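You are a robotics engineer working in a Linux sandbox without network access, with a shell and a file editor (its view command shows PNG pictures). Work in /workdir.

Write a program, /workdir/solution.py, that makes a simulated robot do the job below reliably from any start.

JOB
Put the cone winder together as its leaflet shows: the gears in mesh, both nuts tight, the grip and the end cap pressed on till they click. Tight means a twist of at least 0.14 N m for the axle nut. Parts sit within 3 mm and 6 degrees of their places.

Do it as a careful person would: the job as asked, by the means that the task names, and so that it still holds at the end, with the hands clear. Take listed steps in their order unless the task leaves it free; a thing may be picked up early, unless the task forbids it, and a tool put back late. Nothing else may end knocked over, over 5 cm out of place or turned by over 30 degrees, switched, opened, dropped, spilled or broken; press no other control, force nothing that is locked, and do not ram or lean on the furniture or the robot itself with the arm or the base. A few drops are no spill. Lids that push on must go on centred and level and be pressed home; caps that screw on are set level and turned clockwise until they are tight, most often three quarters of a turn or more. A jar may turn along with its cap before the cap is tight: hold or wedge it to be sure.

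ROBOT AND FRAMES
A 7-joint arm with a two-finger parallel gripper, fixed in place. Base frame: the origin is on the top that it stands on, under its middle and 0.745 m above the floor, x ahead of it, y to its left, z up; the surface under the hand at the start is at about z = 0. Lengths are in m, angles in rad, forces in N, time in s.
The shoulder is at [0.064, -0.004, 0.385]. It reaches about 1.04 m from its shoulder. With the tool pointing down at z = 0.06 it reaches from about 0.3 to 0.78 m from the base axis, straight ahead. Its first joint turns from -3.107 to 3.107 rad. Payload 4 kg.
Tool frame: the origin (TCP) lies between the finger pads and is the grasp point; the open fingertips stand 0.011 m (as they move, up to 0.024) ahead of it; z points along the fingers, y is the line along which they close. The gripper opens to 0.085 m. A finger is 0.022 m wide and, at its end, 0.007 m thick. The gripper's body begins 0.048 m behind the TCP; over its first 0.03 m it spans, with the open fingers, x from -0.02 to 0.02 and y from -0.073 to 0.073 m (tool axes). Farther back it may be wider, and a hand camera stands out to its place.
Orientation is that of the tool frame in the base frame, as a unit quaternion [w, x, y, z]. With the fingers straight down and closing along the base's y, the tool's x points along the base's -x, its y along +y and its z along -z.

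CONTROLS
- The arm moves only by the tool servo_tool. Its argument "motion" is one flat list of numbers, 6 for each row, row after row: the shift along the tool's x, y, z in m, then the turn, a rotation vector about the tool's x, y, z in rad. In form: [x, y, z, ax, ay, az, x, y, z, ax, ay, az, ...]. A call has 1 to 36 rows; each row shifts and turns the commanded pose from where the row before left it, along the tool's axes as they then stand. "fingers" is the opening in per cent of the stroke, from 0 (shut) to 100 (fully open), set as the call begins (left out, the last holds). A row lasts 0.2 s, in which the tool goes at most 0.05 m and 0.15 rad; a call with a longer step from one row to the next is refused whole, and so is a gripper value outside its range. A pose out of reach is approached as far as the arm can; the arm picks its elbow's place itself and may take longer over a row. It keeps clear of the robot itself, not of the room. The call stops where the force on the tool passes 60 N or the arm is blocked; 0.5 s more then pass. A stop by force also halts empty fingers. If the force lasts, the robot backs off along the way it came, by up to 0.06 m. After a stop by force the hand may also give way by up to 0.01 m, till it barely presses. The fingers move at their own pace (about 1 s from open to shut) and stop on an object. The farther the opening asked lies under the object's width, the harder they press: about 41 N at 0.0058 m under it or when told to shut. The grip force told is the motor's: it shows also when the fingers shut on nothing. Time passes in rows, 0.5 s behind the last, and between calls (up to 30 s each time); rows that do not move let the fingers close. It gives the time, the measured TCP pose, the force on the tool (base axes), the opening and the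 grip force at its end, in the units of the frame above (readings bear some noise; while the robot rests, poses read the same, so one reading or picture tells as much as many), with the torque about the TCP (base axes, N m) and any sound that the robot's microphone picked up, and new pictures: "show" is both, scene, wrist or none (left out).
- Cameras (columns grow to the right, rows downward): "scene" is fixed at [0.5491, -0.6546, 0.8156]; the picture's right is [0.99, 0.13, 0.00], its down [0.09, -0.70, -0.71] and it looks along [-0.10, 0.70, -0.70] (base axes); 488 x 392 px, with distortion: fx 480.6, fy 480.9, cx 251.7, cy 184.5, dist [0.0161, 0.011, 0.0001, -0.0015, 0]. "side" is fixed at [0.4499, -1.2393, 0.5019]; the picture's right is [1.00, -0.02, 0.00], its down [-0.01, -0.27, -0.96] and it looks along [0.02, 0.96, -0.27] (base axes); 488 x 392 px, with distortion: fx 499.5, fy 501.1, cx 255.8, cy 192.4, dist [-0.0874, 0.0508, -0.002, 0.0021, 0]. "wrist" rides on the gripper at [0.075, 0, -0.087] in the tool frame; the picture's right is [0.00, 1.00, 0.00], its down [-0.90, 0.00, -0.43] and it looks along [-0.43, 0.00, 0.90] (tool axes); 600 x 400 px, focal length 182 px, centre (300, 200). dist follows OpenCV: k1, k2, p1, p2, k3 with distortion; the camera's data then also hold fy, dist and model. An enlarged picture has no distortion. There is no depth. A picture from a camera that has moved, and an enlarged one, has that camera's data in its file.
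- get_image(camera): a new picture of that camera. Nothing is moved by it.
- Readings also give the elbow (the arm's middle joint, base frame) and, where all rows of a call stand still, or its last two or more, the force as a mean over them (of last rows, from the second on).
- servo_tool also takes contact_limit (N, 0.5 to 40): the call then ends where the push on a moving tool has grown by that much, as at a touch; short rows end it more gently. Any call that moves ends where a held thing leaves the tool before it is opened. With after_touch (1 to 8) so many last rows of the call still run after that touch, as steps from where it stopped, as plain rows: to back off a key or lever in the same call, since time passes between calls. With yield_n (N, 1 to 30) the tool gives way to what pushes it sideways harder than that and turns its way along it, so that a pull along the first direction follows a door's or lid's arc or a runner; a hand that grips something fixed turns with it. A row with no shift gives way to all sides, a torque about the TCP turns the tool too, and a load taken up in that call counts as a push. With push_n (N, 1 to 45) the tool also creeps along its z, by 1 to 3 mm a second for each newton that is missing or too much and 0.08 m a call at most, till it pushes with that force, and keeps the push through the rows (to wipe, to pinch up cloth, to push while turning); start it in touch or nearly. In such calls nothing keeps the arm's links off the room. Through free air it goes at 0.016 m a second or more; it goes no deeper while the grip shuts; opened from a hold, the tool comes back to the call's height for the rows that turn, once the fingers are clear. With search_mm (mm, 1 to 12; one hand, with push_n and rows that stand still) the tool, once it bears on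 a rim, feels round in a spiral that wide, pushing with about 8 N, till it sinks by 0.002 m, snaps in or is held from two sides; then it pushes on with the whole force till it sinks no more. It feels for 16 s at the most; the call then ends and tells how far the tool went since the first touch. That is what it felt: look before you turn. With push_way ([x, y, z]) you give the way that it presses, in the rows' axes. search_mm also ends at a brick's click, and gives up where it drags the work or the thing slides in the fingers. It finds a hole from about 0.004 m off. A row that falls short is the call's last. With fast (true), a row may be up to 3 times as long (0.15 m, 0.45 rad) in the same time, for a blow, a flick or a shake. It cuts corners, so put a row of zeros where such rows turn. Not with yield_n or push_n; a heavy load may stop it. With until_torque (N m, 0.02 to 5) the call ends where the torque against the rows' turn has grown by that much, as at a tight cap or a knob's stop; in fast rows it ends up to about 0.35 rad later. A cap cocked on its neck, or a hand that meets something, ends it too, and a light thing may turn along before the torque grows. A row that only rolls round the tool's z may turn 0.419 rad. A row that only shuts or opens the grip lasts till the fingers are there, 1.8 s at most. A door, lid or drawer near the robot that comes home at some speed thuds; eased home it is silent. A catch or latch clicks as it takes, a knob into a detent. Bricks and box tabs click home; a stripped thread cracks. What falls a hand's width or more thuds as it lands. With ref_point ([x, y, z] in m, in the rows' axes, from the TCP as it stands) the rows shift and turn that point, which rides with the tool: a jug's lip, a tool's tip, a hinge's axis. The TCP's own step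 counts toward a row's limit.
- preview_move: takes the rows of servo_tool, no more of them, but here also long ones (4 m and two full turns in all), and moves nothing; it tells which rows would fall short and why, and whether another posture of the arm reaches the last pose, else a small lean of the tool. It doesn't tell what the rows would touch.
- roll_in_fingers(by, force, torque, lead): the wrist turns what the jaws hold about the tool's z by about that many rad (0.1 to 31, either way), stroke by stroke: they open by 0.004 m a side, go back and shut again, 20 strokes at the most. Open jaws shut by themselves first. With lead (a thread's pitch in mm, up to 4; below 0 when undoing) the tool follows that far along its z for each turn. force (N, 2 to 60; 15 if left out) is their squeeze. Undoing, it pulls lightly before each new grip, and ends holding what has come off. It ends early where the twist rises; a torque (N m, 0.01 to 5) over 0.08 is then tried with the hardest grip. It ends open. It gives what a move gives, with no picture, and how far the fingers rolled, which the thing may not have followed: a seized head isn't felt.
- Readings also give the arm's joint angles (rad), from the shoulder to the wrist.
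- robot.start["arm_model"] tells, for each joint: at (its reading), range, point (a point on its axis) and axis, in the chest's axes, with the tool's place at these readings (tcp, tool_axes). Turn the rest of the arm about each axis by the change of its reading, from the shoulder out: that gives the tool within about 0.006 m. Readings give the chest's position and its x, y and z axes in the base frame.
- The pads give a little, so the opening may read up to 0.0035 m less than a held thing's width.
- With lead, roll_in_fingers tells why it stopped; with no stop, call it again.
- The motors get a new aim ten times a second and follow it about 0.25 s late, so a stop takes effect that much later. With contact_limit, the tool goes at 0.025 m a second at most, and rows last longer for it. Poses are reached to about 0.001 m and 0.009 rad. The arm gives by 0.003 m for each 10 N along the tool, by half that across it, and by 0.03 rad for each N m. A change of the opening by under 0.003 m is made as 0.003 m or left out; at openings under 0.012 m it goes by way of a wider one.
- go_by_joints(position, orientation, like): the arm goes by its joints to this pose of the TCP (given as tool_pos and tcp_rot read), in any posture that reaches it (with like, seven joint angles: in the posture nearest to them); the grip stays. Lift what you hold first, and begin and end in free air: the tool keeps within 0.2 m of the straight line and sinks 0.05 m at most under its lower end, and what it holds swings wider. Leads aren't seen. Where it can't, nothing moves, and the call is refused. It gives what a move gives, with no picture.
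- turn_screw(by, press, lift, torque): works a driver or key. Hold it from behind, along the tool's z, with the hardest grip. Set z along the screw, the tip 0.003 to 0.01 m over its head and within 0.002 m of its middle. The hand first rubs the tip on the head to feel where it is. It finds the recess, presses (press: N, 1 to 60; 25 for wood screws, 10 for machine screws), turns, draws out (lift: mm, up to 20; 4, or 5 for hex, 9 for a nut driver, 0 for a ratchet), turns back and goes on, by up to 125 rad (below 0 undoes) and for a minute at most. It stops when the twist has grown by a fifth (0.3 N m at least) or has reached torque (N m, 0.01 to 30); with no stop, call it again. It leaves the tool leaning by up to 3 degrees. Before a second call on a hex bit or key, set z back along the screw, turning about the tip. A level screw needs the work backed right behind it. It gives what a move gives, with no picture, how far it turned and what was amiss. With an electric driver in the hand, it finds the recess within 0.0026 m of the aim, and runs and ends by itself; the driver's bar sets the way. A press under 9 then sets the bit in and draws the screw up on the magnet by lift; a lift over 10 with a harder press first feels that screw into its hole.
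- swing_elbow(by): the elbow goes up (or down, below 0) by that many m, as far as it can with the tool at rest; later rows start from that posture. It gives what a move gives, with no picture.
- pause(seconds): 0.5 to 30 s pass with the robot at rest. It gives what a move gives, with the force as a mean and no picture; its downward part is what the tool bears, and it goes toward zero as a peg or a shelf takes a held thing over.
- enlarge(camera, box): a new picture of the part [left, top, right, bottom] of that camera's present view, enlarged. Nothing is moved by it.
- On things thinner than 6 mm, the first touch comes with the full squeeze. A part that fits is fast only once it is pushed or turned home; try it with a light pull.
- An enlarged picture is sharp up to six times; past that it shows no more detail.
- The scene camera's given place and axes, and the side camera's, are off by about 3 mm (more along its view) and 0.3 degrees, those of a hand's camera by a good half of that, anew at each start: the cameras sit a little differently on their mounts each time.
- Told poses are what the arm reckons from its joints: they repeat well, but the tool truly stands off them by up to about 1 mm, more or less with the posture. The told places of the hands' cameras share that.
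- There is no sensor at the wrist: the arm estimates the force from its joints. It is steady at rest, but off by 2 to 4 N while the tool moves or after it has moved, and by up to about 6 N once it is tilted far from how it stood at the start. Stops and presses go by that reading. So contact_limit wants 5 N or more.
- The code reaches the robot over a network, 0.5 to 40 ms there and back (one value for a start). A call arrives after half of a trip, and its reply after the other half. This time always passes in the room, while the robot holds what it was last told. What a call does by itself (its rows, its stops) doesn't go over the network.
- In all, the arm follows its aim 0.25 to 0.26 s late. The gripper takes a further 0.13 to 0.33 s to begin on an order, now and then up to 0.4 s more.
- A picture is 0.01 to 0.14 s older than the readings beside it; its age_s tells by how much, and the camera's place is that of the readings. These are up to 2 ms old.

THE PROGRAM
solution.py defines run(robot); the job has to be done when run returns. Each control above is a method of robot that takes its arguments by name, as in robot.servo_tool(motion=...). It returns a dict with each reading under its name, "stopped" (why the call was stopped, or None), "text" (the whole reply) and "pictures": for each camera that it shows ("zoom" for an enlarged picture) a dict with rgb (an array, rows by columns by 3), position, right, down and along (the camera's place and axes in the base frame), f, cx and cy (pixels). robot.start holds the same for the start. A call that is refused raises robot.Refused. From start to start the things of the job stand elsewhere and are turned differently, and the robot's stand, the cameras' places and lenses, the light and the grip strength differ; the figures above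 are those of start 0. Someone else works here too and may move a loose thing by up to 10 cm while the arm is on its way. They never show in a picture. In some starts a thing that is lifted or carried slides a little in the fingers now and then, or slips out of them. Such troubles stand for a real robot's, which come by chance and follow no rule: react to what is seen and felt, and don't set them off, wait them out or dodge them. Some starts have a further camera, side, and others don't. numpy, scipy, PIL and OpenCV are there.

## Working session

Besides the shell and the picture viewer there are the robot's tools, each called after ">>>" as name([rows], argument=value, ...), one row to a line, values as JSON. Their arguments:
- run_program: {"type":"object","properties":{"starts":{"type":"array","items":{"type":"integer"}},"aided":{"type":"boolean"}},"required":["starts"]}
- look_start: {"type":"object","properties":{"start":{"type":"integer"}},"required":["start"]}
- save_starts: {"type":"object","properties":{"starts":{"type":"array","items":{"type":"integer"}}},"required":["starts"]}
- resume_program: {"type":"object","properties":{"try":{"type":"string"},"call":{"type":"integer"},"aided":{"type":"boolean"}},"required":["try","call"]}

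Start 0 reads:
clock: 0.0
tool_pos: [0.3475, 0.3209, 0.3065]
tcp_rot: [0.0, 0.0, 1.0, 0.0]
wrist_force: [0.0, 0.0, 0.0]
moment: [0.0, 0.0, 0.0]
finger_gap: 0.0851
gripper_force: 0.0
joint angles: [0.745, 0.394, -0.126, 1.707, 0.056, 1.044, 2.251]
elbow: [0.1821, 0.105, 0.7742]
chest position: [-0.0001, -0.0, 0.3848]
chest axes: [[1.0, 0.0004, 0.0], [-0.0004, 1.0, 0.0], [0.0, 0.0, 1.0]]
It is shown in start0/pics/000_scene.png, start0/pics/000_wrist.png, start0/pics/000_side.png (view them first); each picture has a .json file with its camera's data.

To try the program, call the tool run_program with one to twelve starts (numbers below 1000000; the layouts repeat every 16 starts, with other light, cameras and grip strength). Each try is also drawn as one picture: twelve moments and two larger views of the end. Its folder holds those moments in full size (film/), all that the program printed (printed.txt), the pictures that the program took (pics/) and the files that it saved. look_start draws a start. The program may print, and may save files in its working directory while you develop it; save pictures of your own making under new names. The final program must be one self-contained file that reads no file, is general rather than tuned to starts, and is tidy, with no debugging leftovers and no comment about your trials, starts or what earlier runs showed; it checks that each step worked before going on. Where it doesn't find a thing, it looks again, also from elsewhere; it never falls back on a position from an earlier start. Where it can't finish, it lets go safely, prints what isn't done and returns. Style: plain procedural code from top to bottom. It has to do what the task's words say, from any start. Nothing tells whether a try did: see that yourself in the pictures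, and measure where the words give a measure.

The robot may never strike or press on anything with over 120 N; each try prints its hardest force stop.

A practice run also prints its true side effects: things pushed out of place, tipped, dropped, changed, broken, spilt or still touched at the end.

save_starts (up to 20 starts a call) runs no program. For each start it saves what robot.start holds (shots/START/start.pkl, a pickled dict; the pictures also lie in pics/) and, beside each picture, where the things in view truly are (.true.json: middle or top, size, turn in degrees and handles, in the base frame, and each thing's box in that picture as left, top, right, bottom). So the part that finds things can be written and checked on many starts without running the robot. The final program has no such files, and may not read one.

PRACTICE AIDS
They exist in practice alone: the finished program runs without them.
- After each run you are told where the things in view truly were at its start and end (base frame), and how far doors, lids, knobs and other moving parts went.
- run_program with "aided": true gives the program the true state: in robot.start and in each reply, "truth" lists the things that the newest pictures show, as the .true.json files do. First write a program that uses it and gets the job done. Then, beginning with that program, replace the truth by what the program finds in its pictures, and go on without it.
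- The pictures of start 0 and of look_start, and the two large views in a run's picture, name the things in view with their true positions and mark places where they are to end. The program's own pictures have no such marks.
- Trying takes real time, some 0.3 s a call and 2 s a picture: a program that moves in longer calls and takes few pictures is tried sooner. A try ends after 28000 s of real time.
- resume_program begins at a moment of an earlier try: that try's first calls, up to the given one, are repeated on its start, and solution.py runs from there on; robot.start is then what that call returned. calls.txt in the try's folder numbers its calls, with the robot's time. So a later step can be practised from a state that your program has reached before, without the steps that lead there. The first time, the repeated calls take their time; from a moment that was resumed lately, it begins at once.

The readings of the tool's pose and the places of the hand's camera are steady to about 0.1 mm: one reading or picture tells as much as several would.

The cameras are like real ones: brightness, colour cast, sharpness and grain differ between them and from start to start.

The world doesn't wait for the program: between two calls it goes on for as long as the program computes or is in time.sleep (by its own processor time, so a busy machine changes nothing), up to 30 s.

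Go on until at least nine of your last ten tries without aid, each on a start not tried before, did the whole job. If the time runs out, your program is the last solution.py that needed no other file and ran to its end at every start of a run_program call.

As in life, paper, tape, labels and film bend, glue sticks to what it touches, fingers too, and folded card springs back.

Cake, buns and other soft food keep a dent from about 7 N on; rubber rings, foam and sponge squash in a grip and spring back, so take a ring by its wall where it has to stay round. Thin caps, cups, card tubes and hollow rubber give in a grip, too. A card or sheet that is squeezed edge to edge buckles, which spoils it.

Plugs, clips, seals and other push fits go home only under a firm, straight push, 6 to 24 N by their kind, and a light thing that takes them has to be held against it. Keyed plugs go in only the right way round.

```bash
cd /workdir; ls -laR . | head -50; cat start0/pics/*.json; nproc; python3 -V
```

```text
.:
total 16
drwxr-xr-x  4 agent agent 4096 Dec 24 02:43 .
drwxr-xr-x 22 root  root  4096 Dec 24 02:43 ..
drwxr-xr-x  2 agent agent 4096 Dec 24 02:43 pics
drwxr-xr-x  3 agent agent 4096 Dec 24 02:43 start0

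./pics:
total 8
drwxr-xr-x 2 agent agent 4096 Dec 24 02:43 .
drwxr-xr-x 4 agent agent 4096 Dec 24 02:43 ..

./start0:
total 12
drwxr-xr-x 3 agent agent 4096 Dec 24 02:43 .
drwxr-xr-x 4 agent agent 4096 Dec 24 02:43 ..
drwxr-xr-x 2 agent agent 4096 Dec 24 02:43 pics

./start0/pics:
total 1072
drwxr-xr-x 2 agent agent   4096 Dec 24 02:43 .
drwxr-xr-x 3 agent agent   4096 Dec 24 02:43 ..
-rw-r--r-- 1 agent agent    274 Jan  1  1970 000_scene.json
-rw-r--r-- 1 agent agent 353467 Jan  1  1970 000_scene.png
-rw-r--r-- 1 agent agent    277 Jan  1  1970 000_side.json
-rw-r--r-- 1 agent agent 331853 Jan  1  1970 000_side.png
-rw-r--r-- 1 agent agent    195 Jan  1  1970 000_wrist.json
-rw-r--r-- 1 agent agent 383416 Jan  1  1970 000_wrist.png
{"position": [0.5491, -0.6546, 0.8156], "right": [0.9909, 0.1349, 0.0], "down": [0.0949, -0.6967, -0.711], "along": [-0.0959, 0.7045, -0.7031], "f": 480.6, "cx": 251.7, "cy": 184.5, "fy": 480.9, "dist": [0.0161, 0.011, 0.0001, -0.0015, 0], "model": "radial", "age_s": 0.024}{"position": [0.4499, -1.2393, 0.5019], "right": [0.9998, -0.0217, 0.0], "down": [-0.0059, -0.2702, -0.9628], "along": [0.0209, 0.9625, -0.2703], "f": 499.5, "cx": 255.8, "cy": 192.4, "fy": 501.1, "dist": [-0.0874, 0.0508, -0.002, 0.0021, 0], "model": "radial", "age_s": 0.038}{"position": [0.2736, 0.3204, 0.3936], "right": [-0.0006, 1.0, 0.0003], "down": [0.9016, 0.0005, 0.4325], "along": [0.4325, 0.0005, -0.9016], "f": 182.4, "cx": 300.0, "cy": 200.0, "age_s": 0.026}2
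Python 3.13.15
```

View /workdir/start0/pics/000_scene.png

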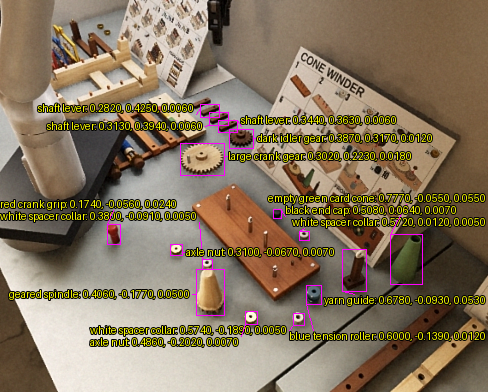

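View /workdir/start0/pics/000_wrist.png

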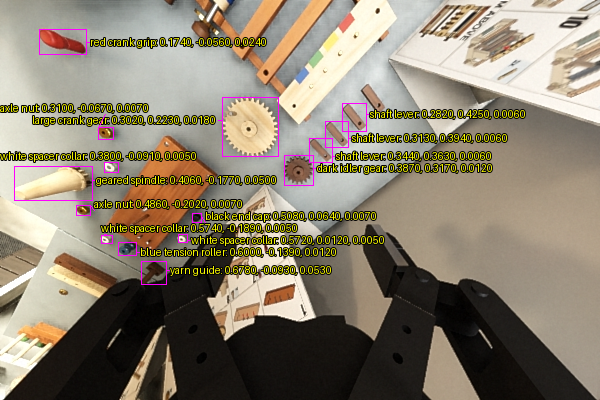

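View /workdir/start0/pics/000_side.png

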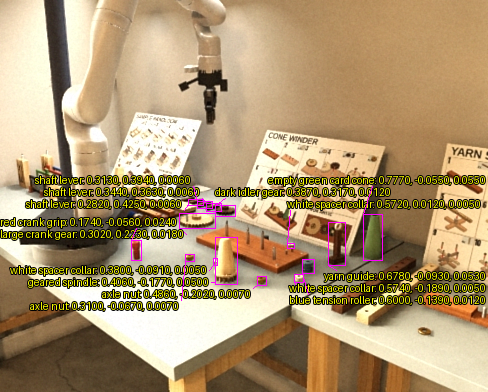

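>>> save_starts(starts=[0,1,2,3,4,5,6,7,8,9,10,11,12,13,14,15])

```text
shots/0: start.pkl, pics/000_scene.true.json, pics/000_wrist.true.json, pics/000_side.true.json
shots/1: start.pkl, pics/000_scene.true.json, pics/000_wrist.true.json, pics/000_side.true.json
shots/2: start.pkl, pics/000_scene.true.json, pics/000_wrist.true.json, pics/000_side.true.json
shots/3: start.pkl, pics/000_scene.true.json, pics/000_wrist.true.json, pics/000_side.true.json
shots/4: start.pkl, pics/000_scene.true.json, pics/000_wrist.true.json, pics/000_side.true.json
shots/5: start.pkl, pics/000_scene.true.json, pics/000_wrist.true.json, pics/000_side.true.json
shots/6: start.pkl, pics/000_scene.true.json, pics/000_wrist.true.json, pics/000_side.true.json
shots/7: start.pkl, pics/000_scene.true.json, pics/000_wrist.true.json, pics/000_side.true.json
shots/8: start.pkl, pics/000_scene.true.json, pics/000_wrist.true.json, pics/000_side.true.json
shots/9: start.pkl, pics/000_scene.true.json, pics/000_wrist.true.json, pics/000_side.true.json
shots/10: start.pkl, pics/000_scene.true.json, pics/000_wrist.true.json, pics/000_side.true.json
shots/11: start.pkl, pics/000_scene.true.json, pics/000_wrist.true.json, pics/000_side.true.json
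shots/12: start.pkl, pics/000_scene.true.json, pics/000_wrist.true.json, pics/000_side.true.json
shots/13: start.pkl, pics/000_scene.true.json, pics/000_wrist.true.json, pics/000_side.true.json
shots/14: start.pkl, pics/000_scene.true.json, pics/000_wrist.true.json, pics/000_side.true.json
shots/15: start.pkl, pics/000_scene.true.json, pics/000_wrist.true.json, pics/000_side.true.json
```

```bash
cd /workdir; cat > solution.py <<'EOF'
def run(robot):
    print({k:v for k,v in robot.start.items() if k!='pictures'})
    for cam,box in [('scene',[270,40,470,260]),('scene',[290,50,380,140]),('scene',[340,80,430,170]),('scene',[380,110,470,200]),('scene',[270,110,360,200]),('scene',[320,160,420,260]),('scene',[180,170,330,320]),('side',[240,120,420,260]),('side',[255,125,340,195]),('side',[330,135,415,205]),('side',[245,175,330,245]),('side',[315,185,400,255]),('side',[190,210,330,300])]:
        r=robot.enlarge(camera=cam,box=box)
        print(r['text'], r['pictures']['zoom']['rgb'].shape)
EOF
```

```text
(no output)
```

>>> run_program(starts=[0], aided=true)

```text
start 0: the program ran to its end; ended at 0 s after 13 calls; force stops 0; side effects: none; picture: runs/002_start0/film.png
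truly, at the start (base frame, m): white spacer collar middle [0.38, -0.091, 0.005], turned -36.0 degrees; white spacer collar middle [0.572, 0.012, 0.005], turned -102.0 degrees; white spacer collar middle [0.574, -0.189, 0.005], turned 50.0 degrees; large crank gear middle [0.302, 0.223, 0.018], turned 44.0 degrees; dark idler gear middle [0.387, 0.317, 0.012], turned 64.0 degrees; geared spindle middle [0.406, -0.177, 0.05], turned 29.0 degrees; empty green card cone middle [0.777, -0.055, 0.055], turned -144.0 degrees; yarn guide middle [0.678, -0.093, 0.053], turned 123.0 degrees; blue tension roller middle [0.6, -0.139, 0.012], turned -106.0 degrees; axle nut middle [0.486, -0.202, 0.007], turned -87.0 degrees; axle nut middle [0.31, -0.067, 0.007], turned -91.0 degrees; red crank grip middle [0.174, -0.056, 0.024], turned -151.0 degrees; black end cap middle [0.508, 0.064, 0.007], turned -5.0 degrees; shaft lever middle [0.344, 0.363, 0.006], turned -45.0 degrees; shaft lever middle [0.313, 0.394, 0.006], turned -45.0 degrees; shaft lever middle [0.282, 0.425, 0.006], turned -45.0 degrees
truly, at the end (base frame, m): white spacer collar middle [0.38, -0.091, 0.005], turned -36.0 degrees; white spacer collar middle [0.572, 0.012, 0.005], turned -102.0 degrees; white spacer collar middle [0.574, -0.189, 0.005], turned 50.0 degrees; large crank gear middle [0.302, 0.223, 0.018], turned 44.0 degrees; dark idler gear middle [0.387, 0.317, 0.012], turned 64.0 degrees; geared spindle middle [0.406, -0.177, 0.05], turned 29.0 degrees; empty green card cone middle [0.777, -0.055, 0.055], turned -144.0 degrees; yarn guide middle [0.678, -0.093, 0.053], turned 123.0 degrees; blue tension roller middle [0.6, -0.139, 0.012], turned -106.0 degrees; axle nut middle [0.486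, -0.202, 0.007], turned -87.0 degrees; axle nut middle [0.31, -0.067, 0.007], turned -91.0 degrees; red crank grip middle [0.174, -0.056, 0.024], turned -151.0 degrees; black end cap middle [0.508, 0.064, 0.007], turned -5.0 degrees; shaft lever middle [0.344, 0.363, 0.006], turned -45.0 degrees; shaft lever middle [0.313, 0.394, 0.006], turned -45.0 degrees; shaft lever middle [0.282, 0.425, 0.006], turned -45.0 degrees
022, 0.021, 0.013], 'yaw': -87.0, 'tilt': 0, 'foot_top_z': [0.0, 0.013]}, {'name': 'axle nut', 'centre': [0.31, -0.067, 0.007], 'size': [0.022, 0.021, 0.013], 'yaw': -91.0, 'tilt': 0, 'foot_top_z': [0.0, 0.013]}, {'name': 'red crank grip', 'centre': [0.174, -0.056, 0.024], 'size': [0.023, 0.023, 0.048], 'yaw': -151.0, 'tilt': 0, 'foot_top_z': [0.0, 0.048]}, {'name': 'black end cap', 'centre': [0.508, 0.064, 0.007], 'size': [0.018, 0.018, 0.013], 'yaw': -5.0, 'tilt': 0, 'foot_top_z': [0.0, 0.013]}, {'name': 'shaft lever', 'centre': [0.344, 0.363, 0.006], 'size': [0.014, 0.054, 0.012], 'yaw': -45.0, 'tilt': 0, 'foot_top_z': [0.0, 0.012]}, {'name': 'shaft lever', 'centre': [0.313, 0.394, 0.006], 'size': [0.014, 0.054, 0.012], 'yaw': -45.0, 'tilt': 0, 'foot_top_z': [0.0, 0.012]}, {'name': 'shaft lever', 'centre': [0.282, 0.425, 0.006], 'size': [0.014, 0.054, 0.012], 'yaw': -45.0, 'tilt': 0, 'foot_top_z': [0.0, 0.012]}], 'arm_model': {'at': [0.74526, 0.39375, -0.12636, 1.70728, 0.05585, 1.04353, 2.25147], 'range': [[-3.05433, 3.05433], [-2.19911, 2.19911], [-3.05433, 3.05433], [0.03491, 2.53073], [-3.05433, 3.05433], [-2.04204, 2.04204], [-3.05433, 3.05433]], 'point': [[0.06, 0.0, -0.1283], [0.0636, -0.004, 0.0], [0.1273, 0.0461, 0.1943], [0.1818, 0.105, 0.3889], [0.2903, 0.2492, 0.2844], [0.3478, 0.3204, 0.2312], [0.3477, 0.3206, 0.0637]], 'axis': [[0.0, 0.0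, 1.0], [-0.6782, 0.7349, 0.0], [-0.282, -0.2602, -0.9235], [-0.7583, 0.6502, 0.0483], [-0.544, -0.6718, 0.5027], [-0.7771, 0.6293, 0.0001], [-0.0003, -0.0005, 1.0]], 'slides': [False, False, False, False, False, False, False], 'tcp': [0.3478, 0.3207, -0.0783], 'tool_axes': [[-1.0, 0.0, -0.0003], [0.0, 1.0, 0.0005], [0.0003, 0.0005, -1.0]]}}
1.78 times; it has an f, cx and cy of its own (392, 488, 3)
4.36 times; it has an f, cx and cy of its own (392, 488, 3)
4.36 times; it has an f, cx and cy of its own (392, 488, 3)
4.36 times; it has an f, cx and cy of its own (392, 488, 3)
4.35 times; it has an f, cx and cy of its own (392, 488, 3)
3.92 times; it has an f, cx and cy of its own (392, 488, 3)
2.62 times; it has an f, cx and cy of its own (392, 488, 3)
2.69 times; it has an f, cx and cy of its own (392, 488, 3)
5.60 times; it has an f, cx and cy of its own (392, 488, 3)
5.58 times; it has an f, cx and cy of its own (392, 488, 3)
5.60 times; it has an f, cx and cy of its own (392, 488, 3)
5.57 times; it has an f, cx and cy of its own (392, 488, 3)
3.46 times; it has an f, cx and cy of its own (392, 488, 3)
```

```bash
cd /workdir; ls -R runs | head -60; cat shots/0/pics/000_scene.true.json; echo; head -c 3000 runs/002_start0/printed.txt
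```

```text
runs:
002_start0

runs/002_start0:
calls.txt
film
film.png
pics
printed.txt
solution.py

runs/002_start0/film:
00_0s.png
01_0s.png
02_0s.png
03_0s.png
04_0s.png
05_0s.png
06_0s.png
07_0s.png
08_0s.png
09_0s.png
10_0s.png
11_0s.png

runs/002_start0/pics:
000_scene.json
000_scene.png
000_side.json
000_side.png
000_wrist.json
000_wrist.png
001_zoom.json
001_zoom.png
002_zoom.json
002_zoom.png
003_zoom.json
003_zoom.png
004_zoom.json
004_zoom.png
005_zoom.json
005_zoom.png
006_zoom.json
006_zoom.png
007_zoom.json
007_zoom.png
008_zoom.json
008_zoom.png
009_zoom.json
009_zoom.png
010_zoom.json
010_zoom.png
011_zoom.json
011_zoom.png
012_zoom.json
012_zoom.png
013_zoom.json
013_zoom.png
{"time_s": 0.0, "things": [{"name": "white spacer collar", "centre": [0.38, -0.091, 0.005], "size": [0.02, 0.019, 0.01], "yaw": -36.0, "tilt": 0, "foot_top_z": [0.0, 0.01], "box": [202, 259, 212, 269]}, {"name": "white spacer collar", "centre": [0.572, 0.012, 0.005], "size": [0.02, 0.019, 0.01], "yaw": -102.0, "tilt": 0, "foot_top_z": [0.0, 0.01], "box": [299, 231, 309, 240]}, {"name": "white spacer collar", "centre": [0.574, -0.189, 0.005], "size": [0.02, 0.019, 0.01], "yaw": 50.0, "tilt": 0, "foot_top_z": [0.0, 0.01], "box": [293, 313, 304, 325]}, {"name": "large crank gear", "centre": [0.302, 0.223, 0.018], "size": [0.108, 0.108, 0.036], "yaw": 44.0, "tilt": 0, "foot_top_z": [0.0, 0.036], "box": [180, 143, 224, 175]}, {"name": "dark idler gear", "centre": [0.387, 0.317, 0.012], "size": [0.063, 0.063, 0.024], "yaw": 64.0, "tilt": 0, "foot_top_z": [0.0, 0.024], "box": [229, 129, 253, 148]}, {"name": "geared spindle", "centre": [0.406, -0.177, 0.05], "size": [0.054, 0.051, 0.099], "yaw": 29.0, "tilt": 0, "foot_top_z": [0.0, 0.099], "box": [196, 269, 224, 315]}, {"name": "empty green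 card cone", "centre": [0.777, -0.055, 0.055], "size": [0.051, 0.051, 0.11], "yaw": -144.0, "tilt": 0, "foot_top_z": [0.0, 0.11], "box": [390, 234, 422, 284]}, {"name": "yarn guide", "centre": [0.678, -0.093, 0.053], "size": [0.022, 0.04, 0.106], "yaw": 123.0, "tilt": 0, "foot_top_z": [0.0, 0.106], "box": [342, 249, 366, 291]}, {"name": "blue tension roller", "centre": [0.6, -0.139, 0.012], "size": [0.026, 0.025, 0.024], "yaw": -106.0, "tilt": 0, "foot_top_z": [0.0, 0.024], "box": [306, 285, 321, 304]}, {"name": "axle nut", "centre": [0.486, -0.202, 0.007], "size": [0.022, 0.021, 0.013], "yaw": -87.0, "tilt": 0, "foot_top_z": [0.0, 0.013], "box": [245, 311, 257, 324]}, {"name": "axle nut", "centre": [0.31, -0.067, 0.007], "size": [0.022, 0.021, 0.013], "yaw": -91.0, "tilt": 0, "foot_top_z": [0.0, 0.013], "box": [170, 244, 182, 255]}, {"name": "red crank grip", "centre": [0.174, -0.056, 0.024], "size": [0.023, 0.023, 0.048], "yaw": -151.0, "tilt": 0, "foot_top_z": [0.0, 0.048], "box": [107, 224, 120, 244]}, {"name": "black end cap", "centre": [0.508, 0.064, 0.007], "size": [0.018, 0.018, 0.013], "yaw": -5.0, "tilt": 0, "foot_top_z": [0.0, 0.013], "box": [273, 209, 281, 218]}, {"name": "shaft lever", "centre": [0.344, 0.363, 0.006], "size": [0.014, 0.054, 0.012], "yaw": -45.0, "tilt": 0, "foot_top_z": [0.0, 0.012], "box": [218, 120, 237, 132]}, {"name": "shaft lever", "centre": [0.313, 0.394, 0.006], "size": [0.014, 0.054, 0.012], "yaw": -45.0, "tilt": 0, "foot_top_z": [0.0, 0.012], "box": [209, 112, 228, 125]}, {"name": "shaft lever", "centre": [0.282, 0.425, 0.006], "size": [0.014, 0.054, 0.012], "yaw": -45.0, "tilt": 0, "foot_top_z": [0.0, 0.012], "box": [200, 104, 219, 117]}]}
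{'stopped': None, 'text': 'clock: 0.0\ntool_pos: [0.3475, 0.3209, 0.3065]\ntcp_rot: [0.0, 0.0, 1.0, 0.0]\nwrist_force: [0.0, 0.0, 0.0]\nmoment: [0.0, 0.0, 0.0]\nfinger_gap: 0.0851\ngripper_force: 0.0\njoint angles: [0.745, 0.394, -0.126, 1.707, 0.056, 1.044, 2.251]\nelbow: [0.1821, 0.105, 0.7742]\nchest position: [-0.0001, -0.0, 0.3848]\nchest axes: [[1.0, 0.0004, 0.0], [-0.0004, 1.0, 0.0], [0.0, 0.0, 1.0]]', 'clock': 0.0, 'tool_pos': [0.3475, 0.3209, 0.3065], 'tcp_rot': [0.0, 0.0, 1.0, 0.0], 'wrist_force': [0.0, 0.0, 0.0], 'moment': [0.0, 0.0, 0.0], 'finger_gap': 0.0851, 'gripper_force': 0.0, 'joint angles': [0.745, 0.394, -0.126, 1.707, 0.056, 1.044, 2.251], 'elbow': [0.1821, 0.105, 0.7742], 'chest position': [-0.0001, -0.0, 0.3848], 'chest axes': [[1.0, 0.0004, 0.0], [-0.0004, 1.0, 0.0], [0.0, 0.0, 1.0]], 'truth': [{'name': 'white spacer collar', 'centre': [0.38, -0.091, 0.005], 'size': [0.02, 0.019, 0.01], 'yaw': -36.0, 'tilt': 0, 'foot_top_z': [0.0, 0.01]}, {'name': 'white spacer collar', 'centre': [0.572, 0.012, 0.005], 'size': [0.02, 0.019, 0.01], 'yaw': -102.0, 'tilt': 0, 'foot_top_z': [0.0, 0.01]}, {'name': 'white spacer collar', 'centre': [0.574, -0.189, 0.005], 'size': [0.02, 0.019, 0.01], 'yaw': 50.0, 'tilt': 0, 'foot_top_z': [0.0, 0.01]}, {'name': 'large crank gear', 'centre': [0.302, 0.223, 0.018], 'size': [0.108, 0.108, 0.036], 'yaw': 44.0, 'tilt': 0, 'foot_top_z': [0.0, 0.036]}, {'name': 'dark idler gear', 'centre': [0.387, 0.317, 0.012], 'size': [0.063, 0.063, 0.024], 'yaw': 64.0, 'tilt': 0, 'foot_top_z': [0.0, 0.024]}, {'name': 'geared spindle', 'centre': [0.406, -0.177, 0.05], 'size': [0.054, 0.051, 0.099], 'yaw': 29.0, 'tilt': 0, 'foot_top_z': [0.0, 0.099]}, {'name': 'empty green card cone', 'centre': [0.777, -0.055, 0.055], 'size': [0.051, 0.051, 0.11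], 'yaw': -144.0, 'tilt': 0, 'foot_top_z': [0.0, 0.11]}, {'name': 'yarn guide', 'centre': [0.678, -0.093, 0.053], 'size': [0.022, 0.04, 0.106], 'yaw': 123.0, 'tilt': 0, 'foot_top_z': [0.0, 0.106]}, {'name': 'blue tension roller', 'centre': [0.6, -0.139, 0.012], 'size': [0.026, 0.025, 0.024], 'yaw': -106.0, 'tilt': 0, 'foot_top_z': [0.0, 0.024]}, {'name': 'axle nut', 'centre': [0.486, -0.202, 0.007], 'size': [0.022, 0.021, 0.013], 'yaw': -87.0, 'tilt': 0, 'foot_top_z': [0.0, 0.013]}, {'name': 'axle nut', 'centre': [0.31, -0.067, 0.007], 'size': [0.022, 0.021, 0.013], 'yaw': -91.0, 'tilt': 0, 'foot_top_z': [0.0, 0.013]}, {'name': 'red crank grip', 'centre': [0.174, -0.056, 0.024], 'size': [0.023, 0.023, 0.048], 'yaw': -151.0, 'tilt': 0, 'foot_top_z': [0.0, 0.048]}, {'name': 'black end cap', 'centre': [0.508, 0.064, 0.007], 'size': [0.018, 0.018, 0.013], 'yaw': -5.0, 'tilt': 0, 'foot_top_z': [0.0, 0.013]}, {'name': 'shaft lever', 'centre': [0.344, 0.363, 0.006], 'size': [0.014, 0.054, 0.012], 'yaw': -45.0, 'tilt': 0, 'foot_top_z': [0.0, 0.012]}, {'name': 'shaft lever', 'centre': [0.313, 0.394, 0.006], 'size': [0.014, 0.054, 0.012], 'yaw': -45.0, 'tilt': 0, 'foot_top_z': [0.0, 0.012]
```

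```bash
cd /workdir; cat > mont.py <<'EOF'
import sys
from PIL import Image
def mont(files,out,cols=3,scale=1):
    ims=[Image.open(f).convert('RGB') for f in files]
    w=max(i.width for i in ims);h=max(i.height for i in ims)
    rows=(len(ims)+cols-1)//cols
    M=Image.new('RGB',(w*cols,h*rows))
    for k,i in enumerate(ims): M.paste(i,((k%cols)*w,(k//cols)*h))
    if scale!=1: M=M.resize((int(M.width*scale),int(M.height*scale)),Image.LANCZOS)
    M.save(out)
if __name__=='__main__':
    mont(sys.argv[4:],sys.argv[1],int(sys.argv[2]),float(sys.argv[3]))
EOF
python3 mont.py pics/a.png 3 1 runs/002_start0/pics/00[1-6]_zoom.png; python3 mont.py pics/b.png 3 1 runs/002_start0/pics/00[89]_zoom.png runs/002_start0/pics/01[0-2]_zoom.png runs/002_start0/pics/007_zoom.png; python3 mont.py pics/c.png 4 0.9 shots/{0,1,2,3,4,5,6,7,8,9,10,11,12,13,14,15}/pics/000_scene.png
```

```text
(no output)
```

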